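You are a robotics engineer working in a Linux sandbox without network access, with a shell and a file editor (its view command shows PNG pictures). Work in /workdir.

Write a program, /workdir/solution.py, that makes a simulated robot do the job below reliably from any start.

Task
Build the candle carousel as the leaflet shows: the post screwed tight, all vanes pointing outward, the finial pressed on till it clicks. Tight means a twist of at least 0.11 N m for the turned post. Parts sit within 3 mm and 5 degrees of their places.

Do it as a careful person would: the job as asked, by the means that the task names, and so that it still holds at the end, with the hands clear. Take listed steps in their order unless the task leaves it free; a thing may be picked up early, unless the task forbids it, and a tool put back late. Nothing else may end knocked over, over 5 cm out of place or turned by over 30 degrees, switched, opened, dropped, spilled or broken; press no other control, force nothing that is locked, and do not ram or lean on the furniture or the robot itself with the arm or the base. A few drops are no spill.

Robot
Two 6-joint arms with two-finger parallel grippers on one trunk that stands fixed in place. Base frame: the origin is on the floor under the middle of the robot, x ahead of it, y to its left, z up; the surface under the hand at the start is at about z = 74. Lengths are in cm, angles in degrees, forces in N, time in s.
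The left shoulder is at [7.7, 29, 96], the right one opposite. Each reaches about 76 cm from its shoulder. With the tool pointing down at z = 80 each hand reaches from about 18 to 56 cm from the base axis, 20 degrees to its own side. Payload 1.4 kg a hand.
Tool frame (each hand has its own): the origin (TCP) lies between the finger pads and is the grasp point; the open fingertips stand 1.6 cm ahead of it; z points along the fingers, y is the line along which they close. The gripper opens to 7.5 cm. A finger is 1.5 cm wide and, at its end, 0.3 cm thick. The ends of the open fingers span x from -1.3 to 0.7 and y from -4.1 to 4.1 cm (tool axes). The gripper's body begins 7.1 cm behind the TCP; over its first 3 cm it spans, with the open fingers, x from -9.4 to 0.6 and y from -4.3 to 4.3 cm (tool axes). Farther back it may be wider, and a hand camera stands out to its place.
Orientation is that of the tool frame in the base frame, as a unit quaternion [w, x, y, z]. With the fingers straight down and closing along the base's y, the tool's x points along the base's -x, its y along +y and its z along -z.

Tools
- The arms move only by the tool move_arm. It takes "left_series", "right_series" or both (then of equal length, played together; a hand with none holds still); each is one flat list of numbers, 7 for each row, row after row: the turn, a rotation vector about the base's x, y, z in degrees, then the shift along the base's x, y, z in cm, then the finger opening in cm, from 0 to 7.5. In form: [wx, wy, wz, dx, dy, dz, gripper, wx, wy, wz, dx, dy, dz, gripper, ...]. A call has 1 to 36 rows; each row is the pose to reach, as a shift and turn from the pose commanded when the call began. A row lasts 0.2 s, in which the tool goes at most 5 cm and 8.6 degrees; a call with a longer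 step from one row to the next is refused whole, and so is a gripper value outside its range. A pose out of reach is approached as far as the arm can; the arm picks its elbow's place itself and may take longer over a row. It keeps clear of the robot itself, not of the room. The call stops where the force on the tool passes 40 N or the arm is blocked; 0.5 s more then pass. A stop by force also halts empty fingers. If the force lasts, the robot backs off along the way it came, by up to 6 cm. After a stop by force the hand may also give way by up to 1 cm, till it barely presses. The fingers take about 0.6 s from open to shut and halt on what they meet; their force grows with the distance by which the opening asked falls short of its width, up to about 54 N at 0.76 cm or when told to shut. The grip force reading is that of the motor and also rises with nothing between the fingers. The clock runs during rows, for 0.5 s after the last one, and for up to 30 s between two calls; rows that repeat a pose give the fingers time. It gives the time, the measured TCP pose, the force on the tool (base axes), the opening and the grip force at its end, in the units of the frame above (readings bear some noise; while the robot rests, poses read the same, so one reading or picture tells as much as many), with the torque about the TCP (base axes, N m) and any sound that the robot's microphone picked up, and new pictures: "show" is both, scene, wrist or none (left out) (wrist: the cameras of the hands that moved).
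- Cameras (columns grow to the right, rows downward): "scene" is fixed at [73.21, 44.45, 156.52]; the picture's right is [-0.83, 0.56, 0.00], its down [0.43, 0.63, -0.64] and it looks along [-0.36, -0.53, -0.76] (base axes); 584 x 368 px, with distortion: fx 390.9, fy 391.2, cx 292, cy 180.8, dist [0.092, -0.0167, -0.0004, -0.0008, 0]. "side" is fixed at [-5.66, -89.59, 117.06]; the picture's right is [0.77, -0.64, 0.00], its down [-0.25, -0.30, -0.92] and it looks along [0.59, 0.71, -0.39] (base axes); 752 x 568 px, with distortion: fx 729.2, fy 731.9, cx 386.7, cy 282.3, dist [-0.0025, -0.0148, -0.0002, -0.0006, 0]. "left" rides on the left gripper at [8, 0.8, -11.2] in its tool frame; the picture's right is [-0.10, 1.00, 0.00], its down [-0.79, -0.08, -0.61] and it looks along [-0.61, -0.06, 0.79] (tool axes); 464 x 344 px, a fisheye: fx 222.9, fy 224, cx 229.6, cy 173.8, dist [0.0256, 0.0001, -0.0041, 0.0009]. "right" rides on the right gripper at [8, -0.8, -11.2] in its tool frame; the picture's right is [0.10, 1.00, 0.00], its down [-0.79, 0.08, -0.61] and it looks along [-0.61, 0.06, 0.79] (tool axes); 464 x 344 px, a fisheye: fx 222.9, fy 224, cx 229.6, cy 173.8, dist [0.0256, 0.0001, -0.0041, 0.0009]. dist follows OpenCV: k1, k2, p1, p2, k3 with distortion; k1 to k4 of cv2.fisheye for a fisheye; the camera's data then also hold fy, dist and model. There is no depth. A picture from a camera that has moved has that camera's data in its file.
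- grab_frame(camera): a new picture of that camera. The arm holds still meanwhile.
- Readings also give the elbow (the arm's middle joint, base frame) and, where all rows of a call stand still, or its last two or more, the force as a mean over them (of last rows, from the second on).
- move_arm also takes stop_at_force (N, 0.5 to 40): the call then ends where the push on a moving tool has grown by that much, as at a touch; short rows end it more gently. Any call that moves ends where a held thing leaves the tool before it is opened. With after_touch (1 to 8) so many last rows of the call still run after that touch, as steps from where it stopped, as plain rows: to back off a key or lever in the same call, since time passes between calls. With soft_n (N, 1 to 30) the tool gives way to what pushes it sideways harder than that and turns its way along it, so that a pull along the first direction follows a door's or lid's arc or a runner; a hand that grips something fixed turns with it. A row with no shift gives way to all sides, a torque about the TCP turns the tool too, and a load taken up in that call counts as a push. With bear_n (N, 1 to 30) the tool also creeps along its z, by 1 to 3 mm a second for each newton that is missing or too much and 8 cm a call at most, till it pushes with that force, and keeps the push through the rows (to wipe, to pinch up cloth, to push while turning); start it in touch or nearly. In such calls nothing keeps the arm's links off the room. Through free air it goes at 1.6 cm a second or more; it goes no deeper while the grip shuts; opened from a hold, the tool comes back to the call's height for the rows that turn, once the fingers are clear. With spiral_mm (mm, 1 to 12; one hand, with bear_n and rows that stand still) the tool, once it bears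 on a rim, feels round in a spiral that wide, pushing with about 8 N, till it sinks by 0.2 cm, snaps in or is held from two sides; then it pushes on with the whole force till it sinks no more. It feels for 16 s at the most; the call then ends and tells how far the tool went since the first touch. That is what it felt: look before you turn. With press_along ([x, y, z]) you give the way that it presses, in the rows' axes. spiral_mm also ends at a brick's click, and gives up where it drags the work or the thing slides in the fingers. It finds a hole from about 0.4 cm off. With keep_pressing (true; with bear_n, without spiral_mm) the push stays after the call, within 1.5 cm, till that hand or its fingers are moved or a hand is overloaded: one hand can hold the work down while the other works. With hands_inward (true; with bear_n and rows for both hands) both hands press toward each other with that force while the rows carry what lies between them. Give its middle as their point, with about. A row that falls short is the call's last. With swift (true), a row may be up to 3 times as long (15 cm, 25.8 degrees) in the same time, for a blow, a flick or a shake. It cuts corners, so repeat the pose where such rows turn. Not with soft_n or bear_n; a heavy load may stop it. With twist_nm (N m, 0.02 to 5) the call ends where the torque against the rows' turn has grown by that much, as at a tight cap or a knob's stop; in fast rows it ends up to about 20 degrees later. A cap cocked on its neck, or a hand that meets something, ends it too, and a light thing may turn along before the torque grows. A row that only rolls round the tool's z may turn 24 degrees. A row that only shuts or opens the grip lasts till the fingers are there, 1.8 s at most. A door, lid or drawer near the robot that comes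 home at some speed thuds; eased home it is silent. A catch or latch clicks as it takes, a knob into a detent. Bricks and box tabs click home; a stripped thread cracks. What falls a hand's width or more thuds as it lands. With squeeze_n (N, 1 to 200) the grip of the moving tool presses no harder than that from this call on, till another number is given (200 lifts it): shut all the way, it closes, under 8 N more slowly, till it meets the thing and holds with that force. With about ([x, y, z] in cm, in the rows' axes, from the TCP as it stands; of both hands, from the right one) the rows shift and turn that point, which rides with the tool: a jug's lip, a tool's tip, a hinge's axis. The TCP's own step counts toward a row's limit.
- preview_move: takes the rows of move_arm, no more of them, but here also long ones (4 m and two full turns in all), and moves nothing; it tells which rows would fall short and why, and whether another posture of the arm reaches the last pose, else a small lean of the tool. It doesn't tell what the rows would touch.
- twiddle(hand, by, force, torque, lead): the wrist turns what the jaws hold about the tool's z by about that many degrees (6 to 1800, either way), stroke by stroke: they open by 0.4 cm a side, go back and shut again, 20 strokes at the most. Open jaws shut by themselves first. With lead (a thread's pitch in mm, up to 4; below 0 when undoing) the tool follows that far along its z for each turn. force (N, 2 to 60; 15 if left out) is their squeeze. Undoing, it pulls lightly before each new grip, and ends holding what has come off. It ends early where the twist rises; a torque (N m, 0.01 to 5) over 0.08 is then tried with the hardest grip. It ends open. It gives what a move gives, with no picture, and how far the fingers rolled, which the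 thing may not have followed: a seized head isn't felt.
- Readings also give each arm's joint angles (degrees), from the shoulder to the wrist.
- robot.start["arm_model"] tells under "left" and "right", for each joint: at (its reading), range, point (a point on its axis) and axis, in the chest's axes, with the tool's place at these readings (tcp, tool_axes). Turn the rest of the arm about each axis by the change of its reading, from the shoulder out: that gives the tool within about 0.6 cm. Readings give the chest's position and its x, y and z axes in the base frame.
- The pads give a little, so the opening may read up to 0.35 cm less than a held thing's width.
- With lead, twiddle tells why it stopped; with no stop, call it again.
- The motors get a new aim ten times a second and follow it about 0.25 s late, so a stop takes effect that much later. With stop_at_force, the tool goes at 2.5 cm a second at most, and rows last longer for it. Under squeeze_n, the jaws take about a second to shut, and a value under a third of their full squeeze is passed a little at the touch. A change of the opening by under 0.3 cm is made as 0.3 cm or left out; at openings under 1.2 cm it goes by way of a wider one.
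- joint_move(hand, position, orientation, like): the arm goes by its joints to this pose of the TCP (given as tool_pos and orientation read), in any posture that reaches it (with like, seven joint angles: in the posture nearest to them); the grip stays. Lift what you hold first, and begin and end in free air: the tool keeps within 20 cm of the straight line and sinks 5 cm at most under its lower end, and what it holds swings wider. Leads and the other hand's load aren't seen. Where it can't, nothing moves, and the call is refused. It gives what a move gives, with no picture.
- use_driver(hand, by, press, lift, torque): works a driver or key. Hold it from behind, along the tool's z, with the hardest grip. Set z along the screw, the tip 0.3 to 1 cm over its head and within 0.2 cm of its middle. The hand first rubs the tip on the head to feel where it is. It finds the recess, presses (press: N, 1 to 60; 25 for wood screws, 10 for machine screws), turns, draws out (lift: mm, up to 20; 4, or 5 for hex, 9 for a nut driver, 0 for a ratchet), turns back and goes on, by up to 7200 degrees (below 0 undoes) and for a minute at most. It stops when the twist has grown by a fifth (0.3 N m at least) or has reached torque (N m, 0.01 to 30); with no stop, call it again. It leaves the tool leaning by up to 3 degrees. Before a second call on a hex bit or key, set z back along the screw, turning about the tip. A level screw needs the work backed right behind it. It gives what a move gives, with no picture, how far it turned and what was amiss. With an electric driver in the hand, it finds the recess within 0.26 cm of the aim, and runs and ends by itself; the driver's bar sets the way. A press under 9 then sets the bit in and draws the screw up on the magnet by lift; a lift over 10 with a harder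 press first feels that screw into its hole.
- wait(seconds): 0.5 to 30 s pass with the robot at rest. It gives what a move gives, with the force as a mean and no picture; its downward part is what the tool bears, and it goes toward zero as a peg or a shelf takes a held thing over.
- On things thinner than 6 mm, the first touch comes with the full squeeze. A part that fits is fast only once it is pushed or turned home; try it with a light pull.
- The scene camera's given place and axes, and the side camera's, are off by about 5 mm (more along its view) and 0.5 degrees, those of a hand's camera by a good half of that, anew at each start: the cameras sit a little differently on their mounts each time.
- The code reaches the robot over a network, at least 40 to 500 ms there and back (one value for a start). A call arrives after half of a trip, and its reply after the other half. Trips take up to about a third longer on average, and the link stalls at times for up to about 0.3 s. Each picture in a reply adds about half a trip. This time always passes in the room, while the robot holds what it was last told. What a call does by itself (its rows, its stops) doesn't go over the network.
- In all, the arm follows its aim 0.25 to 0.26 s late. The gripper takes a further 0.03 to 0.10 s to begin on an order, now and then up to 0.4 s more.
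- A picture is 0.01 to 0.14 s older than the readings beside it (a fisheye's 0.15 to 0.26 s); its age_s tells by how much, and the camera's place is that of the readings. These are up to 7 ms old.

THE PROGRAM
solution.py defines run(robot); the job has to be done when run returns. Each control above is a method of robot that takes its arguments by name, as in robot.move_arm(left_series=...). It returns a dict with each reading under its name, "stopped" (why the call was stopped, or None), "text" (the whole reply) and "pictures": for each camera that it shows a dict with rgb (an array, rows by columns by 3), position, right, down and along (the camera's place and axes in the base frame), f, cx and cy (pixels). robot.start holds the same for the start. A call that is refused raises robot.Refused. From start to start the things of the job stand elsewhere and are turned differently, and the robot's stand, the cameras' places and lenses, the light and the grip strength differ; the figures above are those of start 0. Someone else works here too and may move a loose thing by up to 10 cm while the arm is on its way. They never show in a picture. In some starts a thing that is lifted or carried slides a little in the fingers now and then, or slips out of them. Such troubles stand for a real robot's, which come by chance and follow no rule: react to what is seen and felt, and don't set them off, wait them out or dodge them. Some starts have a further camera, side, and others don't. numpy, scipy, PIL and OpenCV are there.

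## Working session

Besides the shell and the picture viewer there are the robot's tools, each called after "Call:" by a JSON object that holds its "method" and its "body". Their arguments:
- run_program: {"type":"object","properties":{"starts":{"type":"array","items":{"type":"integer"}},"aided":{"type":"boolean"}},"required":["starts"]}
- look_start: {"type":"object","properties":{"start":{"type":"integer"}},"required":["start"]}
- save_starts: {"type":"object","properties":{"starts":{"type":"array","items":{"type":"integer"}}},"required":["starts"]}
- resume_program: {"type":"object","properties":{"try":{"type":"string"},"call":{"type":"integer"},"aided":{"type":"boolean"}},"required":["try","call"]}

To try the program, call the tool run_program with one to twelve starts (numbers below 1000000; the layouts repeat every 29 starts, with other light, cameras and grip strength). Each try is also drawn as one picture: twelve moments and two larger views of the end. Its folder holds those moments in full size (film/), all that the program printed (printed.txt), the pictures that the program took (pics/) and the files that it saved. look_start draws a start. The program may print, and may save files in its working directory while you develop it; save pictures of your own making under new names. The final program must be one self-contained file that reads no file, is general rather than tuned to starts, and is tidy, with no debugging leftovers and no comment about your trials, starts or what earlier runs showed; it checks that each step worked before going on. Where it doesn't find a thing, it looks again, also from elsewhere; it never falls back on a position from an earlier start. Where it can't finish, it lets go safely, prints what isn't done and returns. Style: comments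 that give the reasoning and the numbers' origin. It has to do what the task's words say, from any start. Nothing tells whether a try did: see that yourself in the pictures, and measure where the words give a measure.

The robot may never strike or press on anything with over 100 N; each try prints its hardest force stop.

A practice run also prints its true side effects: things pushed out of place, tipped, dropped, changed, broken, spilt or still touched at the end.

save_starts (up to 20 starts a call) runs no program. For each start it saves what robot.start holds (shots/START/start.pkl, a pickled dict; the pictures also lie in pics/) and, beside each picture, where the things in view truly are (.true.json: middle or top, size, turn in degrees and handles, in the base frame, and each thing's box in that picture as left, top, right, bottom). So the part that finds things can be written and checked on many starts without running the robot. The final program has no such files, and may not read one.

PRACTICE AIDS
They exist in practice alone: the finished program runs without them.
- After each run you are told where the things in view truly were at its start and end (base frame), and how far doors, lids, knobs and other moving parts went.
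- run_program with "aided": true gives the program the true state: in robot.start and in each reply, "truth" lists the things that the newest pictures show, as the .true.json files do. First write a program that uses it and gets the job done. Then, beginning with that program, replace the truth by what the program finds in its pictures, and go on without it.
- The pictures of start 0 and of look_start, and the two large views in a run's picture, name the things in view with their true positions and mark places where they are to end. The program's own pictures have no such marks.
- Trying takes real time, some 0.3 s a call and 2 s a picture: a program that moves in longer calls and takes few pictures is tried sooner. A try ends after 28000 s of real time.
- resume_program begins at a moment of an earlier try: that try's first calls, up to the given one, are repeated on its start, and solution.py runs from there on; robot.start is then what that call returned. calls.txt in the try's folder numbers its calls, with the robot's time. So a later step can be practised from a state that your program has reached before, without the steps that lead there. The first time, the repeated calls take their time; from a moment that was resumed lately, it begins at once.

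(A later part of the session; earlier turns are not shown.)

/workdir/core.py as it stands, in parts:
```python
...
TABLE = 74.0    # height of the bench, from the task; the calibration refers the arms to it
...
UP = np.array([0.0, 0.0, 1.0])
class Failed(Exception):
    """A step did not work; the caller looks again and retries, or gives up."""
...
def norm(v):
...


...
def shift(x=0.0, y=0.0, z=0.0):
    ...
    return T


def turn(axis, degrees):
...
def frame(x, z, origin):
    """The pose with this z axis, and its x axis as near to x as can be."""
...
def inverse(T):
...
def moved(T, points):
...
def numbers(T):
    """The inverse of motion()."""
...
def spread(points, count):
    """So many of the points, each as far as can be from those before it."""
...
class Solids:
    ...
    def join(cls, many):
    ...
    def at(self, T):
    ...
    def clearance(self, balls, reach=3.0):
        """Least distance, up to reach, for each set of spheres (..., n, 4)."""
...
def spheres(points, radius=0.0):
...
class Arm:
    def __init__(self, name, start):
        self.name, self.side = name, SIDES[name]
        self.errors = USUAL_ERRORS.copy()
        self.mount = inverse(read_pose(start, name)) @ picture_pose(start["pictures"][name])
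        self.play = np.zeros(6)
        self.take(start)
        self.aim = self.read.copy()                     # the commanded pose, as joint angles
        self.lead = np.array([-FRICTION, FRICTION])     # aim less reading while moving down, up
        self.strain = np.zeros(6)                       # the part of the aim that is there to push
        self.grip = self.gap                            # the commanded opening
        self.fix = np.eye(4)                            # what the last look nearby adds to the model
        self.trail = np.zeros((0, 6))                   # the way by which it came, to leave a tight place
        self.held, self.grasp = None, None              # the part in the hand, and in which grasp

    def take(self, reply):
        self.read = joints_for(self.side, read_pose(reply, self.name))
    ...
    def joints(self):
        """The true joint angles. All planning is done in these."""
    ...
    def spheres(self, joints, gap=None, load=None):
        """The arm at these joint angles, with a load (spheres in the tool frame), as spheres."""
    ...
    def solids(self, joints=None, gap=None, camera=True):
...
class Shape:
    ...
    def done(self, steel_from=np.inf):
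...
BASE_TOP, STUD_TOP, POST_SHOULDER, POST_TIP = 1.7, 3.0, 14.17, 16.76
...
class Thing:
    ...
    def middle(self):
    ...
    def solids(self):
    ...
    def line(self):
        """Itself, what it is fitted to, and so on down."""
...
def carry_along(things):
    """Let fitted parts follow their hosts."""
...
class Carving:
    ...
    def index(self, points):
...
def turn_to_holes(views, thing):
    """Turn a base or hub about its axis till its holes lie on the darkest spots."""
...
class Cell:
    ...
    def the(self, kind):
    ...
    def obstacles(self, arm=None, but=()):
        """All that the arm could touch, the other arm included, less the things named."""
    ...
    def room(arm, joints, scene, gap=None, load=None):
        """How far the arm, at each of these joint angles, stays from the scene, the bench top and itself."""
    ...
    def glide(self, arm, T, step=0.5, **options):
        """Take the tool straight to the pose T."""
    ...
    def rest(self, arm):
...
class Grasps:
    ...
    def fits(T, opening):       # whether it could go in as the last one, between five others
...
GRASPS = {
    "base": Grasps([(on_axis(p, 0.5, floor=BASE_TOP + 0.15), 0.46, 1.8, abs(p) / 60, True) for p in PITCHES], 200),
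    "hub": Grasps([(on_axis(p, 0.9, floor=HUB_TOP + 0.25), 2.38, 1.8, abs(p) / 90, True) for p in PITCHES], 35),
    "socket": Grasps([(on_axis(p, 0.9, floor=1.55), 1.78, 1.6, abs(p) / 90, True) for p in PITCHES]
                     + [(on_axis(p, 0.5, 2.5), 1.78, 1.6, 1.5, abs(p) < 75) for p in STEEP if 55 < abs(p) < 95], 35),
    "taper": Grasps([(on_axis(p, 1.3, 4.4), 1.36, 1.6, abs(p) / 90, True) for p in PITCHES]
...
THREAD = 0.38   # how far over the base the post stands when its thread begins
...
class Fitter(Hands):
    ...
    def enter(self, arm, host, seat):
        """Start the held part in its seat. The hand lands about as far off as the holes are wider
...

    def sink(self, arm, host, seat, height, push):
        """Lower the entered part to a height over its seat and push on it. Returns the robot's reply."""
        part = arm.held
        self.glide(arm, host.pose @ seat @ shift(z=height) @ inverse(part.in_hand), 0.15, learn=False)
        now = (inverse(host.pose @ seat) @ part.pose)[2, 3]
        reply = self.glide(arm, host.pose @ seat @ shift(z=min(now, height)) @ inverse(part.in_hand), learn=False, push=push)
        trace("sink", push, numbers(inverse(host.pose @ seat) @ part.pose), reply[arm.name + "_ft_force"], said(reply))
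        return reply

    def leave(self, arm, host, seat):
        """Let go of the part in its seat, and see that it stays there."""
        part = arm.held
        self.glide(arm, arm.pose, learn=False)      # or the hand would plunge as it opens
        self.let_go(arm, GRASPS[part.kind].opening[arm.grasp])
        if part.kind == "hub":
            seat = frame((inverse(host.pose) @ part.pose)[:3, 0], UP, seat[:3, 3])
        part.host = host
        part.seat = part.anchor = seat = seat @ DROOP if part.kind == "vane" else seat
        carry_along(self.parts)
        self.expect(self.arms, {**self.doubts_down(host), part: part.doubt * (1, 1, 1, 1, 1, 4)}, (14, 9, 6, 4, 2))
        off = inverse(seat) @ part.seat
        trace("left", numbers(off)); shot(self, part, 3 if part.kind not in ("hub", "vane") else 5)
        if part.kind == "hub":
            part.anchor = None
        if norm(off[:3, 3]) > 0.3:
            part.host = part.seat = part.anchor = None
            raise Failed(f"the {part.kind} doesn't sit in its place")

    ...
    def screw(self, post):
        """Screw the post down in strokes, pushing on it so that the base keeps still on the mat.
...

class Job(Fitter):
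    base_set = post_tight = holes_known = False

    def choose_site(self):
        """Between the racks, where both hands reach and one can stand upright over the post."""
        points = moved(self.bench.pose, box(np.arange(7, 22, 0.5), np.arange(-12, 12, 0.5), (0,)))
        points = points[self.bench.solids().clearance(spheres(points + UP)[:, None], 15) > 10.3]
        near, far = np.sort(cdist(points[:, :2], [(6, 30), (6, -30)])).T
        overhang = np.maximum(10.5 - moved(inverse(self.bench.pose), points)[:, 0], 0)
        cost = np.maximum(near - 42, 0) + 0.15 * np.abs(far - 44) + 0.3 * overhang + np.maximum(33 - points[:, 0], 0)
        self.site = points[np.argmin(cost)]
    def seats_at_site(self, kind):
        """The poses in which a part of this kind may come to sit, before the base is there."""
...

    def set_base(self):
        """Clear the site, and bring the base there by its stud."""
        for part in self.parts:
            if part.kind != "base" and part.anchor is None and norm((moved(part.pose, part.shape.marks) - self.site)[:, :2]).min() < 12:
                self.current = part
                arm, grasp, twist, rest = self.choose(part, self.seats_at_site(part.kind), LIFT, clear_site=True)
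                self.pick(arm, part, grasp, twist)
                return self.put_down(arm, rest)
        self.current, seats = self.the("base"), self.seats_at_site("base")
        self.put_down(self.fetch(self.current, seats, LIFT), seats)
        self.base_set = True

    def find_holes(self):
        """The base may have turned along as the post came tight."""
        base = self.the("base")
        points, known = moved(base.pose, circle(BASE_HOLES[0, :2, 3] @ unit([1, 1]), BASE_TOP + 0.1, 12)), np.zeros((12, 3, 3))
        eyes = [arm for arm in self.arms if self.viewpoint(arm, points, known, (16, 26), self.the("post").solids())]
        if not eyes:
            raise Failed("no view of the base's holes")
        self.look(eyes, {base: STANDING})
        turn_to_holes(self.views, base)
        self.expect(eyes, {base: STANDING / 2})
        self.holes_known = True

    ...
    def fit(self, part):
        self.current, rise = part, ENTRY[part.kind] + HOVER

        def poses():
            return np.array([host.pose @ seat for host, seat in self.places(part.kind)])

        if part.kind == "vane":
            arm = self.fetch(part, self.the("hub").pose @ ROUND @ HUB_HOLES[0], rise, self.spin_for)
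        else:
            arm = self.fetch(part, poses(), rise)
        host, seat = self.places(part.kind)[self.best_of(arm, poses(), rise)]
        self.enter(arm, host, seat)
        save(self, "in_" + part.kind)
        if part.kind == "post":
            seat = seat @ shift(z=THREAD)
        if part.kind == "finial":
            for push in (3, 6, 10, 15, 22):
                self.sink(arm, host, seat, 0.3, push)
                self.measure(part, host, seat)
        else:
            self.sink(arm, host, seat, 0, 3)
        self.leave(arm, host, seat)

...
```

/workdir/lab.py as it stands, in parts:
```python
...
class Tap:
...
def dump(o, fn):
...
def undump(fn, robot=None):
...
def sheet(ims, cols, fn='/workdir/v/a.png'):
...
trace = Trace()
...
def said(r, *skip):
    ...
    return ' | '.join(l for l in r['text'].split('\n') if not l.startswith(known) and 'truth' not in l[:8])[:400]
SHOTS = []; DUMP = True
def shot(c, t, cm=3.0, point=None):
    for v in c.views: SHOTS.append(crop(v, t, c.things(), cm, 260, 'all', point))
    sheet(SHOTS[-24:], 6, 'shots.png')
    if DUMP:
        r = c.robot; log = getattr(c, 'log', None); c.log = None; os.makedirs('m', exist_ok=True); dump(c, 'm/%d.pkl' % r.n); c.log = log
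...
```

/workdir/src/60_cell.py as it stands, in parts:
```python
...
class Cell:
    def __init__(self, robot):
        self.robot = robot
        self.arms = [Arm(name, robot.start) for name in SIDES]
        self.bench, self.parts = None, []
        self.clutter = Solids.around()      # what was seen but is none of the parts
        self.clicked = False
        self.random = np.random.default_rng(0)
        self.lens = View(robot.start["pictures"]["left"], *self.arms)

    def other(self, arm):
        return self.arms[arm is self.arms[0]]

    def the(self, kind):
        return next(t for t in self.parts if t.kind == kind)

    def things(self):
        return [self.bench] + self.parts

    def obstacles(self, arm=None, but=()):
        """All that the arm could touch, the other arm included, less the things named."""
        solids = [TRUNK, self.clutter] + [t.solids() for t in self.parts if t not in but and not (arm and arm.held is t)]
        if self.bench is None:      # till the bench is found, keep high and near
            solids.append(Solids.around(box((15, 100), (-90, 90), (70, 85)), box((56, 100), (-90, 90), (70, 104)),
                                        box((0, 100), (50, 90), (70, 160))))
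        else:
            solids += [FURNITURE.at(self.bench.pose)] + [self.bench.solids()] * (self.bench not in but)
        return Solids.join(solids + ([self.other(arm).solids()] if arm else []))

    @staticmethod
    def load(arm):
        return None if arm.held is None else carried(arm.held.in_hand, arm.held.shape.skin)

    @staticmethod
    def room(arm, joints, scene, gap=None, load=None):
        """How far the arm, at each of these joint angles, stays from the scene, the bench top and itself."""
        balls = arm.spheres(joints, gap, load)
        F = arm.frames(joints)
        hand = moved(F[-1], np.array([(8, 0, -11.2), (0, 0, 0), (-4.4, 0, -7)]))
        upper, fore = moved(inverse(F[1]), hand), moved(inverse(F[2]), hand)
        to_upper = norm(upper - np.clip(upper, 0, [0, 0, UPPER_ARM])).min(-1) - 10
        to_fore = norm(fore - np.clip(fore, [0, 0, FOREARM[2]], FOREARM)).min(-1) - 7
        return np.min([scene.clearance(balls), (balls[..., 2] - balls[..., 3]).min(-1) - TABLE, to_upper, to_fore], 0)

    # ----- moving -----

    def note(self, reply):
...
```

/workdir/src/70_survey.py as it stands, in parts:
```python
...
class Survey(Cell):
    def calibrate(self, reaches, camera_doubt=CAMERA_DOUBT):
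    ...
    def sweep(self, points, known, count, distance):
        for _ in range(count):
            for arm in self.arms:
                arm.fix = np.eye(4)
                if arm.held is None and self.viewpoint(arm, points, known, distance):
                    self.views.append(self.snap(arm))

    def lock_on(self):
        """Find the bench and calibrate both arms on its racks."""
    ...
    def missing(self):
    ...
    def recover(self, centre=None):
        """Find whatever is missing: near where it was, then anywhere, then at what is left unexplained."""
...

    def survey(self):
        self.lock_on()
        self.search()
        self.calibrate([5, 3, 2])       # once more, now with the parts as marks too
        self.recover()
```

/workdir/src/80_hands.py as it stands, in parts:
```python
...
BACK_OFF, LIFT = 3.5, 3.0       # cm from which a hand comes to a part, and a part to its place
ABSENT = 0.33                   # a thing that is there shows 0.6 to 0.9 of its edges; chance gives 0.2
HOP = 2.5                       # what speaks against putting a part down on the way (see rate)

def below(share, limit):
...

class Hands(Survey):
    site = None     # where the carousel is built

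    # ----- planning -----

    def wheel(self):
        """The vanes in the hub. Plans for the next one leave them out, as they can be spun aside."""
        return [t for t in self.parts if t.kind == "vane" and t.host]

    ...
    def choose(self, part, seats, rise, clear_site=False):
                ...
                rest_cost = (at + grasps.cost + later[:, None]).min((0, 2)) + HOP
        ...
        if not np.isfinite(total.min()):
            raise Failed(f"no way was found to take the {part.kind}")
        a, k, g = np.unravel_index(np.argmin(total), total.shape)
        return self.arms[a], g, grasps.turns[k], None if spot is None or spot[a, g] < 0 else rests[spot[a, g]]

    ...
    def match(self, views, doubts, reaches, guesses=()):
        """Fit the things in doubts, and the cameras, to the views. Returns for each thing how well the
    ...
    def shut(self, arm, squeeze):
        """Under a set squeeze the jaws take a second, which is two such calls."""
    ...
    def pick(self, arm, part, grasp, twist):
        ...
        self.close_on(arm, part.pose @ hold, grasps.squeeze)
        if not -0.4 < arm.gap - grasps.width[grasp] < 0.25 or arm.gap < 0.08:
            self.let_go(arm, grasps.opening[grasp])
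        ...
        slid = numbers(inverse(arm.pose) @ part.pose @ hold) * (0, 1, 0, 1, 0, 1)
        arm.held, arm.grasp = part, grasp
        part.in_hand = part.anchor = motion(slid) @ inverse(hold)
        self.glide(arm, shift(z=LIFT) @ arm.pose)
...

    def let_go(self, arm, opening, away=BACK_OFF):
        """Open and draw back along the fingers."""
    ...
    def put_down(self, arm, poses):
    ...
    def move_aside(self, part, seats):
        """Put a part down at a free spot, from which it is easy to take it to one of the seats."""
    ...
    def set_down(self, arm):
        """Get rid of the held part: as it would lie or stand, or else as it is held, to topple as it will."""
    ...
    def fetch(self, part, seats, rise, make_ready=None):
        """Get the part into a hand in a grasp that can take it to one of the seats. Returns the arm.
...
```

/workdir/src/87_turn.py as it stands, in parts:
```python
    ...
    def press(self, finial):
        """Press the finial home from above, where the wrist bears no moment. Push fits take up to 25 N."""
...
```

```bash
cd /workdir; python - <<'E'
p='src/90_job.py'; s=open(p).read()
s=s.replace('''    base_set = post_tight = holes_known = False
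''','''    base_set = post_tight = holes_known = checked = False
    unsure = False      # whether what is built has to be looked over before going on
    current = None      # the part in work
    last_seen = None    # where to begin the search for a part that is missing
''')
a=s.index("    def set_base(self)"); b=s.index("    def find_holes(")
s=s[:a]+'''    def set_base(self):
        """Clear the site, and bring the base there by its stud."""
        self.current, seats = self.the("base"), self.seats_at_site("base")
        in_the_way = [t for t in self.parts if t.kind != "base" and norm((moved(t.pose, t.shape.marks) - self.site)[:, :2]).min() < 12]
        if in_the_way and self.current.in_hand is None:
            part = min(in_the_way, key=lambda t: (t.tries, -t.middle[2]))
            return self.move_aside(part, self.seats_at_site(part.kind))
        self.put_down(self.fetch(self.current, seats, LIFT), seats)
        self.base_set = True

'''+s[b:]
a=s.index("        self.enter(arm, host, seat)")
s=s[:a]+'''        self.clicked = False
        self.enter(arm, host, seat)
        if part.kind == "post":
            seat = seat @ shift(z=THREAD)
        for push in (3, 9, 15) if part.kind == "finial" else (3,):
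            if not self.clicked:
                self.sink(arm, host, seat, push)
        self.leave(arm, host, seat)

    def tighten(self, post):
        self.current, post.anchor = post, None
        self.screw(post)
        post.seat = post.anchor = shift(z=BASE_TOP)
        carry_along(self.parts)
        self.post_tight = True

    # ----- checking, and getting over mishaps -----

    def built(self):
        return [t for t in self.parts if t.line()[-1].kind == "base"]

    def turns(self):
        """Guesses at the turn of the base and hub: their holes on dark spots, which leaves 4 or 6 ways."""
        guesses = []
        for thing in (t for t in self.built() if t.kind in ("base", "hub")):
            probe = Thing(thing.kind, thing.pose)
            turn_to_holes(self.views, probe)
            name, pose = ("seat", inverse(thing.host.pose) @ probe.pose) if thing.host else ("pose", probe.pose)
            guesses += [[(thing, name, pose @ turn(Z, yaw))] for yaw in range(0, 360, 60 if thing.host else 90)]
        return guesses

    def find_base(self):
        """The base has been moved; what is fitted to it has gone along."""
        base = self.the("base")
        was = base.pose
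        base.pose = shift(z=-TABLE) @ was       # out of the way of the search
        carry_along(self.parts)
        self.parts.remove(base)
        try:
            self.recover(was[:3, 3])
            was = self.the("base").pose
            self.parts.remove(self.the("base"))
        finally:
            base.pose = was
            self.parts.append(base)
            carry_along(self.parts)
        if self.the("post").host:
            self.site = base.pose[:3, 3]
        self.base_set &= norm(base.pose[:3, 3] - self.site) < 2 and base.tilt < 1

    def inspect(self):
        """Look what is built over from all sides. A part that isn't seen in its place counts as loose
        again, if it is found elsewhere."""
        for _ in range(2):
            built, self.views = self.built(), []
            points = np.vstack([moved(t.pose, spread(t.shape.halo, 12 if t.kind == "base" else 3)) for t in built])
            self.sweep(points, np.zeros((len(points), 3, 3)), 3, (18, 30))
            if not self.views:
                raise Failed("no view of the carousel")
            for _ in range(2):
                shares = self.match(self.views, {t: t.doubt for t in built}, (9, 6, 4, 3, 2), self.turns())
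            trace("inspect", [(t.kind, shares[t] and round(shares[t], 2)) for t in built])
            if not below(shares[self.the("base")], 0.45):
                break
            self.find_base()
        gone = [t for t in built if any(below(shares[h], ABSENT) for h in t.line()
                                        if h.kind != "base" and not (h.kind == "post" and self.post_tight))]
        self.parts = [t for t in self.parts if t not in gone]
        with suppress(Failed):
            self.recover(self.the("base").middle)
        for thing in gone:
            if thing.kind in self.missing() and thing.host in self.parts + gone:
                self.parts.append(thing)
        self.unsure = False

    def forget(self, part):
        """A part isn't where it was thought to be."""
        if part.host or part.kind == "base":
            self.unsure = True
        elif part in self.parts:
            self.parts.remove(part)
            self.last_seen = part.middle

    def regroup(self, failure):
        """Get the hands out of what they were doing, and note what has to be found again."""
        part, lost = self.current, failure.part if isinstance(failure, Lost) else None
        self.current = None
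        if part is not None:
            part.tries += 1
        if lost is not None and lost.in_hand is None:
            self.forget(lost)
        self.unsure |= self.base_set and any(norm((a.pose[:3, 3] - self.site)[:2]) < 13 for a in self.arms)
        for arm in self.arms:
            held = arm.held
            if held is not None:
                self.shut(arm, GRASPS[held.kind].squeeze)
                if arm.gap < EMPTY:
                    held.in_hand = held.anchor = arm.held = None
                    if held.kind == "base":
                        held.pose = frame(held.pose[:3, 0], UP, np.r_[held.pose[:2, 3], TABLE])
                    self.forget(held)
                elif held is lost or held.tries % 2 == 0 or not self.base_set or not GRASPS[held.kind].fits[arm.grasp]:
                    arm.grasp_spoilt = held.kind != "base"
            if arm.held is not None:
                with suppress(Failed):
                    self.glide(arm, shift(z=LIFT) @ arm.pose, 0.3)
            elif arm.grip == 0 or arm.gap > EMPTY and self.room(arm, arm.joints[None], self.obstacles(arm))[0] < 0.8:
                self.let_go(arm, arm.gap + 1.2 * (arm.grip == 0))
        if isinstance(failure, Blocked):
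            self.blocked = failure.part

    def unblock(self, part):
        """Move away one of the loose parts that lie close by a part which no hand can get at."""
        points = spheres(moved(part.pose, part.shape.marks))
        near = {t: t.solids().clearance(points, 12) + 2 * t.tries for t in self.parts
                if t is not part and not t.host and t.kind != "base"}
        if near and min(near.values()) < 9:
            neighbour = min(near, key=near.get)
            self.move_aside(neighbour, self.seats_at_site(neighbour.kind))

    # ----- the whole -----

    def loose(self):
        return [t for kind in ORDER for t in self.parts if t.kind == kind and not t.host]

    def step(self):
        """Do the next thing that isn't done. Tells whether there was one."""
        self.current, loose = None, self.loose()
        spoilt = [arm for arm in self.arms if arm.held is not None and arm.grasp_spoilt]
        if self.site is None:
            self.survey()
            self.choose_site()
        elif self.missing():
            self.recover(self.last_seen)
        elif self.unsure and self.the("base").in_hand is None:
            self.inspect()
        elif spoilt:
            self.current = spoilt[0].held
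            self.set_down(spoilt[0])
        elif self.blocked:
            part, self.blocked = self.blocked, None
            self.unblock(part)
        elif not self.base_set:
            self.set_base()
        elif self.the("post").host and not self.post_tight:
            self.tighten(self.the("post"))
        elif self.post_tight and not self.holes_known:
            self.find_holes()
        elif loose:     # of its kind: one in a hand or on the carousel, else the least troublesome, else the topmost
            self.fit(min((t for t in loose if t.kind == loose[0].kind), key=lambda t: (
                t.in_hand is None, t.tries - 2 * (norm((t.middle - self.site)[:2]) < 10), -t.middle[2])))
        elif not self.clicked:
            self.current = self.the("finial")
            self.press(self.current)
        elif not self.checked:
            self.inspect()
            self.checked = not self.loose()
        else:
            return False
        return True

    def work(self):
        """Go through the steps. Returns None when all is done, else the failure that ended it."""
        failure, failures = None, []
        while len(failures) < 40 and failures[-8:].count(str(failure)) < 7:
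            try:
                if failure:
                    self.regroup(failure)
                while self.step():
                    save_step(self)
                return None
            except (Failed, self.robot.Refused, ValueError) as error:
                failure = error
                failures.append(str(error))
                print("Setback:", error)
                trace_failure(self, error)
        return failure

    def stand_clear(self):
        """Put down whatever is held, and take both hands away."""
        with suppress(Failed):
            self.regroup(None)
        for arm in self.arms:
            if arm.held is not None and arm.held.kind != "base":
                with suppress(Failed):
                    self.set_down(arm)
            if arm.held is not None:
                with suppress(Failed):
                    self.glide(arm, shift(z=TABLE - moved(arm.held.pose, arm.held.shape.points)[:, 2].min()) @ arm.pose)
                with suppress(Failed):
                    self.let_go(arm, arm.gap + 1.5)
        for arm in self.arms * 2:       # twice, as one may be in the other's way
            with suppress(Failed):
                self.rest(arm)


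def run(robot):
    job = Job(robot)
    failure = job.work()
    job.stand_clear()
    if failure is None:
        return print("The carousel is built.")
    undone = [t.kind for t in job.loose()] + job.missing()
    undone += ["screwing the post tight"] * (not job.post_tight) + ["the finial's click"] * (not job.clicked)
    print(f"Gave up because {failure}. Not done: {', '.join(undone) or 'the last check'}.")
'''
s=s.replace("class Job(Fitter):",'ORDER = ("post", "socket", "taper", "hub", "vane", "finial")\n\n\nclass Job(Fitter):')
s=s.replace("    last_seen = None ","    blocked = None      # a part that no hand could get at\n    last_seen = None ")
open(p,'w').write(s)

p='src/85_fit.py'; s=open(p).read()
a=s.index("    def sink("); b=s.index("    def leave(")
s=s[:a]+'''    def sink(self, arm, host, seat, push):
        """Lower the entered part into its seat and push on it."""
        part = arm.held
        if not arm.strain.any():
            self.glide(arm, host.pose @ seat @ inverse(part.in_hand), 0.15, learn=False)
        deepest = min((inverse(host.pose @ seat) @ part.pose)[2, 3], 0)
        reply = self.glide(arm, host.pose @ seat @ shift(z=deepest) @ inverse(part.in_hand), 0.05, learn=False, push=push)
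        trace("sink", push, numbers(inverse(host.pose @ seat) @ part.pose), reply[arm.name + "_ft_force"], said(reply))

'''+s[b:]
open(p,'w').write(s)

p='src/80_hands.py'; s=open(p).read()
s=s.replace('''class Hands(Survey):''','''class Blocked(Failed):
    """No hand can get at a part."""

    def __init__(self, part):
        super().__init__(f"no way was found to take the {part.kind}")
        self.part = part


class Hands(Survey):''')
s=s.replace('''raise Failed(f"no way was found to take the {part.kind}")
        a, k, g''','''raise Blocked(part)
        a, k, g''')
s=s.replace("HOP = 2.5 ","EMPTY = 0.07                    # the fingers' gap with nothing between; a vane's blade reads 0.13\nHOP = 2.5 ")
s=s.replace("or arm.gap < 0.08:","or arm.gap < EMPTY:")
s=s.replace("arm.held, arm.grasp = part, grasp\n","arm.held, arm.grasp, arm.grasp_spoilt = part, grasp, False\n")
s=s.replace('''        for arm in self.arms:
            if arm.held is part:
                return arm
''','''        for arm in self.arms:
            if arm.held is part:
                return arm
            if arm.held is not None:
                self.set_down(arm)
''')
open(p,'w').write(s)
p='src/30_arm.py'; s=open(p).read()
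s=s.replace('''        self.held, self.grasp = None, None              # the part in the hand, and in which grasp
''','''        self.held, self.grasp = None, None              # the part in the hand, and in which grasp
        self.grasp_spoilt = False                       # whether that part has to be taken anew
''')
open(p,'w').write(s)
p='src/70_survey.py'; s=open(p).read()
s=s.replace('''    def survey(self):
''','''    def survey(self):
        self.parts = []
''').replace('''        self.calibrate([5, 3, 2])       # once more, now with the parts as marks too
        self.recover()
''','''        self.calibrate([5, 3, 2])       # once more, now with the parts as marks too
''')
open(p,'w').write(s)
E
cat >> dev/common.py <<'E'
Arm.grasp_spoilt = False; Cell.clicked = False
import traceback
def save_step(c):
    save_step.k = getattr(save_step, 'k', 0) + 1
    v = c.views; c.views = v[-2:]; c.calls = c.robot.n; c.log = []; dump(c, 's%d.pkl' % c.calls); c.views = v
    trace('STEP', c.calls, 'cpu %.0f' % time.process_time(), 'fitted', sum(t.host is not None for t in c.parts))
def trace_failure(c, e):
    trace('FAILURE', repr(e), ' < '.join(f.name for f in traceback.extract_tb(e.__traceback__)[::-1]))
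    if not isinstance(e, Failed): trace(traceback.format_exc())
    c.calls = c.robot.n; c.log = c.robot.log[-60:]; v = getattr(c, 'views', []); c.views = v[-6:]; dump(c, 'f%d.pkl' % c.calls); c.views = v
def finish(c):
    try:
        failure = c.work(); c.stand_clear(); trace('END', failure, 'cpu %.0f' % time.process_time()); print('END', failure, 'calls', c.robot.n, 'cpu %.0f' % time.process_time())
    except Exception as e:
        trace_failure(c, e); print('CRASH', traceback.format_exc()[-600:])
    c.log = c.robot.log; c.views = c.views[-6:]; dump(c, 'end.pkl')
E
sed -i 's/^SHOTS = \[\]; DUMP = True/SHOTS = []; DUMP = False/' dev/common.py
python - <<'E'
p='/workdir/dev/common.py'; s=open(p).read()
s=s.replace("    sheet(SHOTS[-24:], 6, 'shots.png')\n","    os.makedirs('shots', exist_ok=True); sheet(SHOTS[-len(c.views):], len(c.views), 'shots/%d.jpg' % c.robot.n); del SHOTS[:]\n")
open(p,'w').write(s)
E
cat > dev/full.py <<'E'
def run(robot):
    robot = Tap(robot); trace.robot = robot
    finish(Job(robot))
E
./build.sh full; python -m pyflakes core.py 2>/dev/null | head; cat > t45.py <<'E'
from lab import *
c=undump('runs/030_start0/s1.pkl'); print([t.kind for t in c.built()], c.loose(), len(c.turns()))
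t=time.time(); print(c.match(c.views,{t:t.doubt for t in c.built()},(9,6,4,3,2),c.turns()).values(),time.time()-t)
E
OMP_NUM_THREADS=1 python t45.py; head -30 t10.py; ls shots | head -40 | tr '\n' ' '
```

```text
['base', 'hub', 'taper', 'taper', 'taper', 'taper', 'socket', 'socket', 'socket', 'finial', 'vane', 'vane', 'vane', 'vane', 'vane', 'vane', 'post', 'socket'] [] 10
dict_values([None, np.float64(0.7541320844596413), None, None, None, None, None, None, None, np.float64(0.7674013457470463), np.float64(0.7902324373906421), np.float64(0.5877041159945045), np.float64(0.7125350493886089), np.float64(0.7735465876267288), np.float64(0.6401350677529679), np.float64(0.7161853649457629), np.float64(0.7536401283701848), None]) 0.13940048217773438
from lab import *
import truth,glob
def kind_of(n): return 'base' if 'base' in n else 'hub' if 'hub' in n else 'taper' if 'taper' in n else 'socket' if 'socket' in n else 'vane' if 'vane' in n else None
def compare(c,s):
    th=truth.things(s%29); out=[]; off=None
    tp=[t for t in c.parts if t.kind=='taper']
    off=np.mean([t['centre'] for t in th if 'taper' in t['name']],0)[:2]-c.bench.pose[:2,3]-(19.8,28.8)
    for t in c.parts:
        cand=[o for o in th if kind_of(o['name'])==t.kind]
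        txt=f"{t.kind[:3]}{getattr(t,'share',0):.2f}"
        if cand:
            o=min(cand,key=lambda o:norm(np.array(o['centre'][:2])-off-t.middle[:2])); d=norm(np.array(o['centre'][:2])-off-t.middle[:2])
            if d>1.3 or abs(o['tilt']-t.tilt)>5: txt+=f"!d{d:.1f}t{t.tilt:.0f}/{o['tilt']}"
        else: txt+=f"t{t.tilt:.0f}"
        out.append(txt)
    for o in th:
        if not any(t.kind==kind_of(o['name']) and norm(np.array(o['centre'][:2])-off-t.middle[:2])<1.6 for t in c.parts): out.append('MISSING '+o['name']+str(o['centre']))
    return ' '.join(out)
if __name__=='__main__':
  for s in map(int,sys.argv[1:]):
    c=undump(sorted(glob.glob(f'runs/*_start{s}/survey.pkl'))[-1]); t0=time.time(); b=c.bench.pose[:2,3]
    c.parts,rest=find_parts(c.views,c.bench,[],b+(-9,-64),b+(55,64))
    print(s,len(c.parts),'t',round(time.time()-t0),len(rest),compare(c,s),find_parts.rest,flush=True)
    dump(c,f'v/det{s}.pkl')
0 1 10 11 12 13 14 15 16 17 18 19 2 20 21 22 23 24 25 26 27 28 29 3 30 31 32 33 34 35 36 37 38 39 4 5 6 7 8 9 
```

Call:
{"method": "run_program", "body": {"starts": [1,2,3,5,8,11], "aided": true}}

```text
start 1: the program ran to its end; ended at 1174 s after 544 calls; force stops 0; side effects: none; picture: runs/031_start1/film.png
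truly, at the start (base frame, cm): round carousel base middle [64.1, 10.9, 75.5], turned 4.0 degrees; brass candle socket middle [47.0, 9.3, 75.6], turned -148.0 degrees; small red taper middle [40.4, 38.8, 78.0], turned -90.0 degrees; brass candle socket middle [27.6, 21.8, 75.7], turned 67.0 degrees; small red taper middle [40.4, 31.6, 78.0], turned -90.0 degrees; brass candle socket middle [47.8, 19.3, 75.6], turned 163.0 degrees; small red taper middle [40.4, 24.4, 78.0], turned -90.0 degrees; brass candle socket middle [54.1, 26.4, 75.6], turned 6.0 degrees; small red taper middle [40.4, 17.2, 78.0], turned -90.0 degrees; vane hub middle [53.4, -20.6, 76.4], turned -45.0 degrees; wooden vane middle [47.6, -1.0, 75.3], turned 105.0 degrees; wooden vane middle [35.2, -21.7, 76.4], turned 0.0 degrees; wooden vane middle [26.3, -23.5, 75.3], turned -66.0 degrees; wooden vane middle [26.5, -7.0, 75.3], turned 82.0 degrees; wooden vane middle [40.8, -48.1, 75.3], turned 26.0 degrees; wooden vane middle [41.8, -37.7, 75.3], turned 149.0 degrees
truly, at the end (base frame, cm): round carousel base middle [33.8, 3.9, 75.5], turned -57.0 degrees; brass candle socket middle [40.9, 2.4, 76.3], turned -172.0 degrees; small red taper middle [40.4, 38.8, 78.0], turned -90.0 degrees; brass candle socket middle [41.9, 48.7, 75.7], turned 176.0 degrees; small red taper middle [40.4, 31.6, 78.0], turned -90.0 degrees; brass candle socket middle [32.2, -3.1, 76.3], turned -54.0 degrees; small red taper middle [40.4, 24.4, 78.0], turned -90.0 degrees; brass candle socket middle [35.3, 10.9, 76.3], turned -51.0 degrees; small red taper middle [40.4, 17.2, 78.0], turned -90.0 degrees; vane hub middle [53.4, -20.6, 76.4], turned -45.0 degrees; wooden vane middle [29.6, -51.4, 75.3],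 turned 120.0 degrees; wooden vane middle [35.2, -21.7, 76.4], turned 0.0 degrees; wooden vane middle [26.3, -23.5, 75.3], turned -66.0 degrees; wooden vane middle [46.0, -29.3, 75.3], turned -20.0 degrees; wooden vane middle [40.8, -48.1, 75.3], turned 26.0 degrees; wooden vane middle [41.8, -37.7, 75.3], turned 149.0 degrees
Setback: the left arm has no free way
Setback: the left arm has no free way
Setback: the left arm has no free way
Setback: the left arm has no free way
Setback: the left arm has no free way
Setback: the left arm has no free way
Setback: the left arm has no free way
END the left arm has no free way calls 544 cpu 142

start 2: the program ran to its end; ended at 2345 s after 1132 calls; force stops 0; side effects: none; picture: runs/031_start2/film.png
truly, at the start (base frame, cm): round carousel base middle [49.4, -2.4, 75.5], turned -71.0 degrees; brass candle socket middle [52.7, 31.7, 75.6], turned 67.0 degrees; small red taper middle [45.4, 33.8, 78.0], turned -90.0 degrees; brass candle socket middle [50.7, 23.1, 75.6], turned 43.0 degrees; small red taper middle [45.4, 26.6, 78.0], turned -90.0 degrees; brass candle socket middle [28.6, 35.1, 75.6], turned 101.0 degrees; small red taper middle [45.4, 19.4, 78.0], turned -90.0 degrees; brass candle socket middle [32.8, 4.4, 75.6], turned 163.0 degrees; small red taper middle [45.4, 12.2, 78.0], turned -90.0 degrees; vane hub middle [57.2, -29.8, 76.4], turned 168.0 degrees; wooden vane middle [44.3, -23.2, 75.3], turned 35.0 degrees; wooden vane middle [29.8, -21.8, 75.3], turned 58.0 degrees; wooden vane middle [28.8, -10.2, 75.3], turned 149.0 degrees; wooden vane middle [46.4, -45.6, 75.3], turned 8.0 degrees; wooden vane middle [44.0, -36.9, 75.3], turned -153.0 degrees; wooden vane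 middle [62.4, -47.6, 75.3], turned -140.0 degrees
truly, at the end (base frame, cm): round carousel base middle [35.9, -2.2, 75.5], turned -66.0 degrees; brass candle socket middle [42.7, -4.9, 76.3], turned 18.0 degrees; small red taper middle [33.3, -8.9, 79.6], turned 23.0 degrees; brass candle socket middle [38.6, 4.4, 76.3], turned -29.0 degrees; small red taper middle [38.6, 4.4, 79.6], turned -157.0 degrees; brass candle socket middle [33.3, -8.9, 76.3], turned -80.0 degrees; small red taper middle [42.7, -4.8, 79.6], turned -110.0 degrees; brass candle socket middle [29.2, 0.3, 76.3], turned 143.0 degrees; small red taper middle [29.3, 0.3, 79.6], turned -96.0 degrees; vane hub middle [35.9, -2.3, 92.4], turned -28.0 degrees; wooden vane middle [35.7, 4.7, 92.1], turned 92.0 degrees; wooden vane middle [29.8, 1.0, 92.1], turned 152.0 degrees; wooden vane middle [41.9, 1.4, 92.1], turned 32.0 degrees; wooden vane middle [42.1, -5.6, 92.1], turned -28.0 degrees; wooden vane middle [36.2, -9.2, 92.1], turned -88.0 degrees; wooden vane middle [62.4, -47.6, 75.3], turned -140.0 degrees
Setback: the socket is not where it was
Setback: the left arm has no free way
Setback: the vane is not where it was
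Setback: no way was found to take the vane
Setback: no way was found to take the vane
Setback: no way was found to take the vane
Setback: no way was found to take the vane
Setback: no way was found to take the vane
Setback: no way was found to take the vane
Setback: no way was found to take the vane
END no way was found to take the vane calls 1132 cpu 264

start 3: the program ran to its end; ended at 593 s after 289 calls; force stops 0; side effects: none; picture: runs/031_start3/film.png
truly, at the start (base frame, cm): round carousel base middle [52.6, -2.8, 75.5], turned -88.0 degrees; brass candle socket middle [61.5, 11.3, 75.6], turned -140.0 degrees; small red taper middle [50.4, 38.8, 78.0], turned -90.0 degrees; brass candle socket middle [63.2, 21.9, 75.6], turned -67.0 degrees; small red taper middle [50.4, 31.6, 78.0], turned -90.0 degrees; brass candle socket middle [37.1, 13.9, 75.6], turned -48.0 degrees; small red taper middle [50.4, 24.4, 78.0], turned -90.0 degrees; brass candle socket middle [32.3, 26.4, 75.6], turned 110.0 degrees; small red taper middle [50.4, 17.2, 78.0], turned -90.0 degrees; vane hub middle [52.9, -20.5, 76.4], turned -113.0 degrees; wooden vane middle [35.5, 2.5, 75.3], turned 4.0 degrees; wooden vane middle [59.7, -41.7, 75.3], turned 3.0 degrees; wooden vane middle [50.8, -35.1, 75.3], turned -166.0 degrees; wooden vane middle [33.7, -30.9, 75.3], turned -51.0 degrees; wooden vane middle [44.6, -57.9, 75.3], turned -150.0 degrees; wooden vane middle [45.2, -42.5, 76.4], turned 0.0 degrees
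truly, at the end (base frame, cm): round carousel base middle [38.9, 2.2, 75.5], turned -63.0 degrees; brass candle socket middle [61.5, 11.3, 75.6], turned -140.0 degrees; small red taper middle [45.5, 45.5, 77.4], turned -107.0 degrees; brass candle socket middle [60.6, 21.6, 75.7], turned -86.0 degrees; small red taper middle [33.5, 46.9, 77.4], turned -137.0 degrees; brass candle socket middle [41.2, 48.5, 75.7], turned 22.0 degrees; small red taper middle [36.6, 54.5, 77.4], turned -136.0 degrees; brass candle socket middle [32.3, 26.4, 75.6], turned 110.0 degrees; small red taper middle [50.4, 17.2, 78.0], turned -90.0 degrees; vane hub middle [52.9, -20.5, 76.4], turned -113.0 degrees; wooden vane middle [53.4, 49.8, 75.3], turned 38.0 degrees; wooden vane middle [59.7, -41.7, 75.3], turned 3.0 degrees; wooden vane middle [50.8, -35.1, 75.3], turned -166.0 degrees; wooden vane middle [33.7, -30.9, 75.3], turned -51.0 degrees; wooden vane middle [44.6, -57.9, 75.3], turned -150.0 degrees; wooden vane middle [45.2, -42.5, 76.4], turned 0.0 degrees
Setback: no way was found to take the post
Setback: no way was found to take the post
Setback: no way was found to take the post
Setback: no way was found to take the post
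Setback: no way was found to take the post
Setback: no way was found to take the post
Setback: no way was found to take the post
END no way was found to take the post calls 289 cpu 50

start 5: the program ran to its end; ended at 707 s after 288 calls; force stops 0; side effects: none; picture: runs/031_start5/film.png
truly, at the start (base frame, cm): round carousel base middle [42.8, -12.8, 75.5], turned -89.0 degrees; brass candle socket middle [47.8, 0.7, 75.6], turned 93.0 degrees; small red taper middle [50.4, 28.8, 78.0], turned -90.0 degrees; brass candle socket middle [49.1, 37.3, 75.6], turned 27.0 degrees; small red taper middle [50.4, 21.6, 78.0], turned -90.0 degrees; brass candle socket middle [57.6, -4.6, 75.6], turned 90.0 degrees; small red taper middle [50.4, 14.4, 78.0], turned -90.0 degrees; brass candle socket middle [34.9, 8.7, 75.6], turned 36.0 degrees; small red taper middle [50.4, 7.2, 78.0], turned -90.0 degrees; vane hub middle [60.8, 4.5, 76.4], turned -19.0 degrees; wooden vane middle [34.4, -45.7, 75.3], turned -155.0 degrees; wooden vane middle [45.2, -31.7, 76.4], turned 0.0 degrees; wooden vane middle [45.2, -36.9, 76.4], turned 0.0 degrees; wooden vane middle [65.3, -17.0, 75.3], turned -12.0 degrees; wooden vane middle [70.7, -35.6, 75.3], turned -83.0 degrees; wooden vane middle [51.0, -54.7, 75.3], turned -79.0 degrees
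truly, at the end (base frame, cm): round carousel base middle [40.9, -7.4, 75.5], turned -91.0 degrees; brass candle socket middle [38.0, 40.0, 75.7], turned 77.0 degrees; small red taper middle [42.6, 35.6, 77.4], turned -90.0 degrees; brass candle socket middle [45.6, 42.4, 75.7], turned 42.0 degrees; small red taper middle [50.4, 21.6, 78.0], turned -90.0 degrees; brass candle socket middle [57.6, -4.6, 75.6], turned 90.0 degrees; small red taper middle [50.4, 14.4, 78.0], turned -90.0 degrees; brass candle socket middle [34.9, 8.7, 75.6], turned 36.0 degrees; small red taper middle [50.4, 7.2, 78.0], turned -90.0 degrees; vane hub middle [60.8, 4.5, 76.4], turned -19.0 degrees; wooden vane middle [34.4, -45.7, 75.3], turned -155.0 degrees; wooden vane middle [45.2, -31.7, 76.4], turned 0.0 degrees; wooden vane middle [45.2, -36.9, 76.4], turned 0.0 degrees; wooden vane middle [65.3, -17.0, 75.3], turned -12.0 degrees; wooden vane middle [70.7, -35.6, 75.3], turned -83.0 degrees; wooden vane middle [51.0, -54.7, 75.3], turned -79.0 degrees
Setback: no way was found to take the post
Setback: no way was found to take the post
Setback: no way was found to take the post
Setback: no way was found to take the post
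Setback: no way was found to take the post
Setback: the socket is not where it was
Setback: no way was found to take the post
Setback: no way was found to take the post
END no way was found to take the post calls 288 cpu 110

start 8: the program ran to its end; ended at 2193 s after 1028 calls; force stops 0; side effects: none; picture: runs/031_start8/film.png
truly, at the start (base frame, cm): round carousel base middle [66.9, 26.3, 75.5], turned -5.0 degrees; brass candle socket middle [40.4, 14.7, 75.6], turned 141.0 degrees; small red taper middle [50.4, 43.8, 78.0], turned -90.0 degrees; brass candle socket middle [37.6, 37.5, 75.7], turned -100.0 degrees; small red taper middle [50.4, 36.6, 78.0], turned -90.0 degrees; brass candle socket middle [35.2, 45.3, 75.6], turned 138.0 degrees; small red taper middle [50.4, 29.4, 78.0], turned -90.0 degrees; brass candle socket middle [68.3, 41.1, 75.6], turned -54.0 degrees; small red taper middle [50.4, 22.2, 78.0], turned -90.0 degrees; vane hub middle [55.0, 1.5, 76.4], turned -171.0 degrees; wooden vane middle [41.5, 0.9, 75.3], turned -22.0 degrees; wooden vane middle [61.2, -14.0, 75.3], turned 160.0 degrees; wooden vane middle [45.2, -21.9, 76.4], turned 0.0 degrees; wooden vane middle [35.3, -27.4, 75.3], turned -66.0 degrees; wooden vane middle [55.3, -32.8, 75.3], turned -126.0 degrees; wooden vane middle [35.1, -15.5, 75.3], turned -134.0 degrees
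truly, at the end (base frame, cm): round carousel base middle [40.6, 7.7, 75.5], turned -63.0 degrees; brass candle socket middle [47.4, 5.4, 76.3], turned -75.0 degrees; small red taper middle [47.4, 5.3, 79.6], turned -138.0 degrees; brass candle socket middle [33.8, 10.0, 76.3], turned 98.0 degrees; small red taper middle [33.8, 10.0, 79.6], turned -124.0 degrees; brass candle socket middle [42.9, 14.5, 76.3], turned 93.0 degrees; small red taper middle [42.9, 14.4, 79.6], turned -142.0 degrees; brass candle socket middle [38.3, 0.9, 76.3], turned 11.0 degrees; small red taper middle [38.3, 0.9, 79.6], turned 40.0 degrees; vane hub middle [40.6, 7.7, 92.4], turned -90.0 degrees; wooden vane middle [40.6, 14.6, 92.1], turned 90.0 degrees; wooden vane middle [61.2, -14.0, 75.3], turned 160.0 degrees; wooden vane middle [34.6, 11.2, 92.1], turned 150.0 degrees; wooden vane middle [46.6, 11.2, 92.1], turned 30.0 degrees; wooden vane middle [46.6, 4.2, 92.1], turned -30.0 degrees; wooden vane middle [40.6, 0.8, 92.1], turned -90.0 degrees
Setback: row 1 steps farther than a row can; nothing moved
Setback: the left arm has no free way
Setback: the taper doesn't sit in its place
Setback: the left arm has no free way
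Setback: no way was found to take the vane
Setback: the left arm has no free way
Setback: no way was found to take the vane
Setback: the left arm has no free way
Setback: no way was found to take the vane
Setback: the left arm has no free way
Setback: no way was found to take the vane
Setback: no way was found to take the vane
Setback: no way was found to take the vane
Setback: no way was found to take the vane
  r = _umath_linalg.det(a, signature=signature)
Setback: SVD did not converge
Setback: SVD did not converge
Setback: SVD did not converge
Setback: SVD did not converge
Setback: SVD did not converge
Setback: SVD did not converge
Setback: SVD did not converge
CRASH rm/_rotation.pyx", line 1159, in scipy.spatial.transform._rotation.Rotation.from_matrix
    u, s, vh = gufunc(a, signature=signature)
               ~~~~~~^^^^^^^^^^^^^^^^^^^^^^^^
    raise LinAlgError("SVD did not converge")
numpy.linalg.LinAlgError: SVD did not converge

start 11: the program ran to its end; ended at 1265 s after 504 calls; force stops 0; side effects: none; picture: runs/031_start11/film.png
truly, at the start (base frame, cm): round carousel base middle [56.9, -7.6, 75.5], turned -88.0 degrees; brass candle socket middle [60.9, 19.4, 75.6], turned -9.0 degrees; small red taper middle [50.4, 28.8, 78.0], turned -90.0 degrees; brass candle socket middle [59.8, 7.9, 75.6], turned -139.0 degrees; small red taper middle [50.4, 21.6, 78.0], turned -90.0 degrees; brass candle socket middle [38.4, -4.0, 75.6], turned 149.0 degrees; small red taper middle [50.4, 14.4, 78.0], turned -90.0 degrees; brass candle socket middle [37.7, 2.7, 75.6], turned -73.0 degrees; small red taper middle [50.4, 7.2, 78.0], turned -90.0 degrees; vane hub middle [61.1, -29.1, 76.4], turned -84.0 degrees; wooden vane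 middle [58.7, -40.2, 75.3], turned -43.0 degrees; wooden vane middle [45.6, -50.0, 74.8], turned 73.0 degrees; wooden vane middle [37.6, -25.4, 75.3], turned -121.0 degrees; wooden vane middle [34.4, -54.1, 75.3], turned -168.0 degrees; wooden vane middle [52.3, -64.6, 75.3], turned -176.0 degrees; wooden vane middle [70.6, -54.3, 75.3], turned -100.0 degrees
truly, at the end (base frame, cm): round carousel base middle [56.9, -7.6, 75.5], turned -88.0 degrees; brass candle socket middle [60.9, 19.4, 75.6], turned -9.0 degrees; small red taper middle [50.4, 28.8, 78.0], turned -90.0 degrees; brass candle socket middle [59.8, 7.9, 75.6], turned -139.0 degrees; small red taper middle [50.4, 21.6, 78.0], turned -90.0 degrees; brass candle socket middle [38.4, -4.0, 75.6], turned 149.0 degrees; small red taper middle [50.4, 14.4, 78.0], turned -90.0 degrees; brass candle socket middle [37.7, 2.7, 75.6], turned -73.0 degrees; small red taper middle [50.4, 7.2, 78.0], turned -90.0 degrees; vane hub middle [61.1, -29.1, 76.4], turned -84.0 degrees; wooden vane middle [58.7, -40.2, 75.3], turned -43.0 degrees; wooden vane middle [45.6, -50.0, 74.8], turned 73.0 degrees; wooden vane middle [37.6, -25.4, 75.3], turned -121.0 degrees; wooden vane middle [34.4, -54.1, 75.3], turned -168.0 degrees; wooden vane middle [52.3, -64.6, 75.3], turned -176.0 degrees; wooden vane middle [70.6, -54.3, 75.3], turned -100.0 degrees
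Setback: not found: post
Setback: not found: post
Setback: the right arm can't go on from its pose: it found no way there; nothing moved
Setback: the right arm fell short of its goal
Setback: the right arm fell short of its goal
Setback: the right arm fell short of its goal
Setback: the right arm fell short of its goal
Setback: the right arm fell short of its goal
Setback: the right arm fell short of its goal
Setback: the right arm fell short of its goal
END the right arm fell short of its goal calls 503 cpu 140
```

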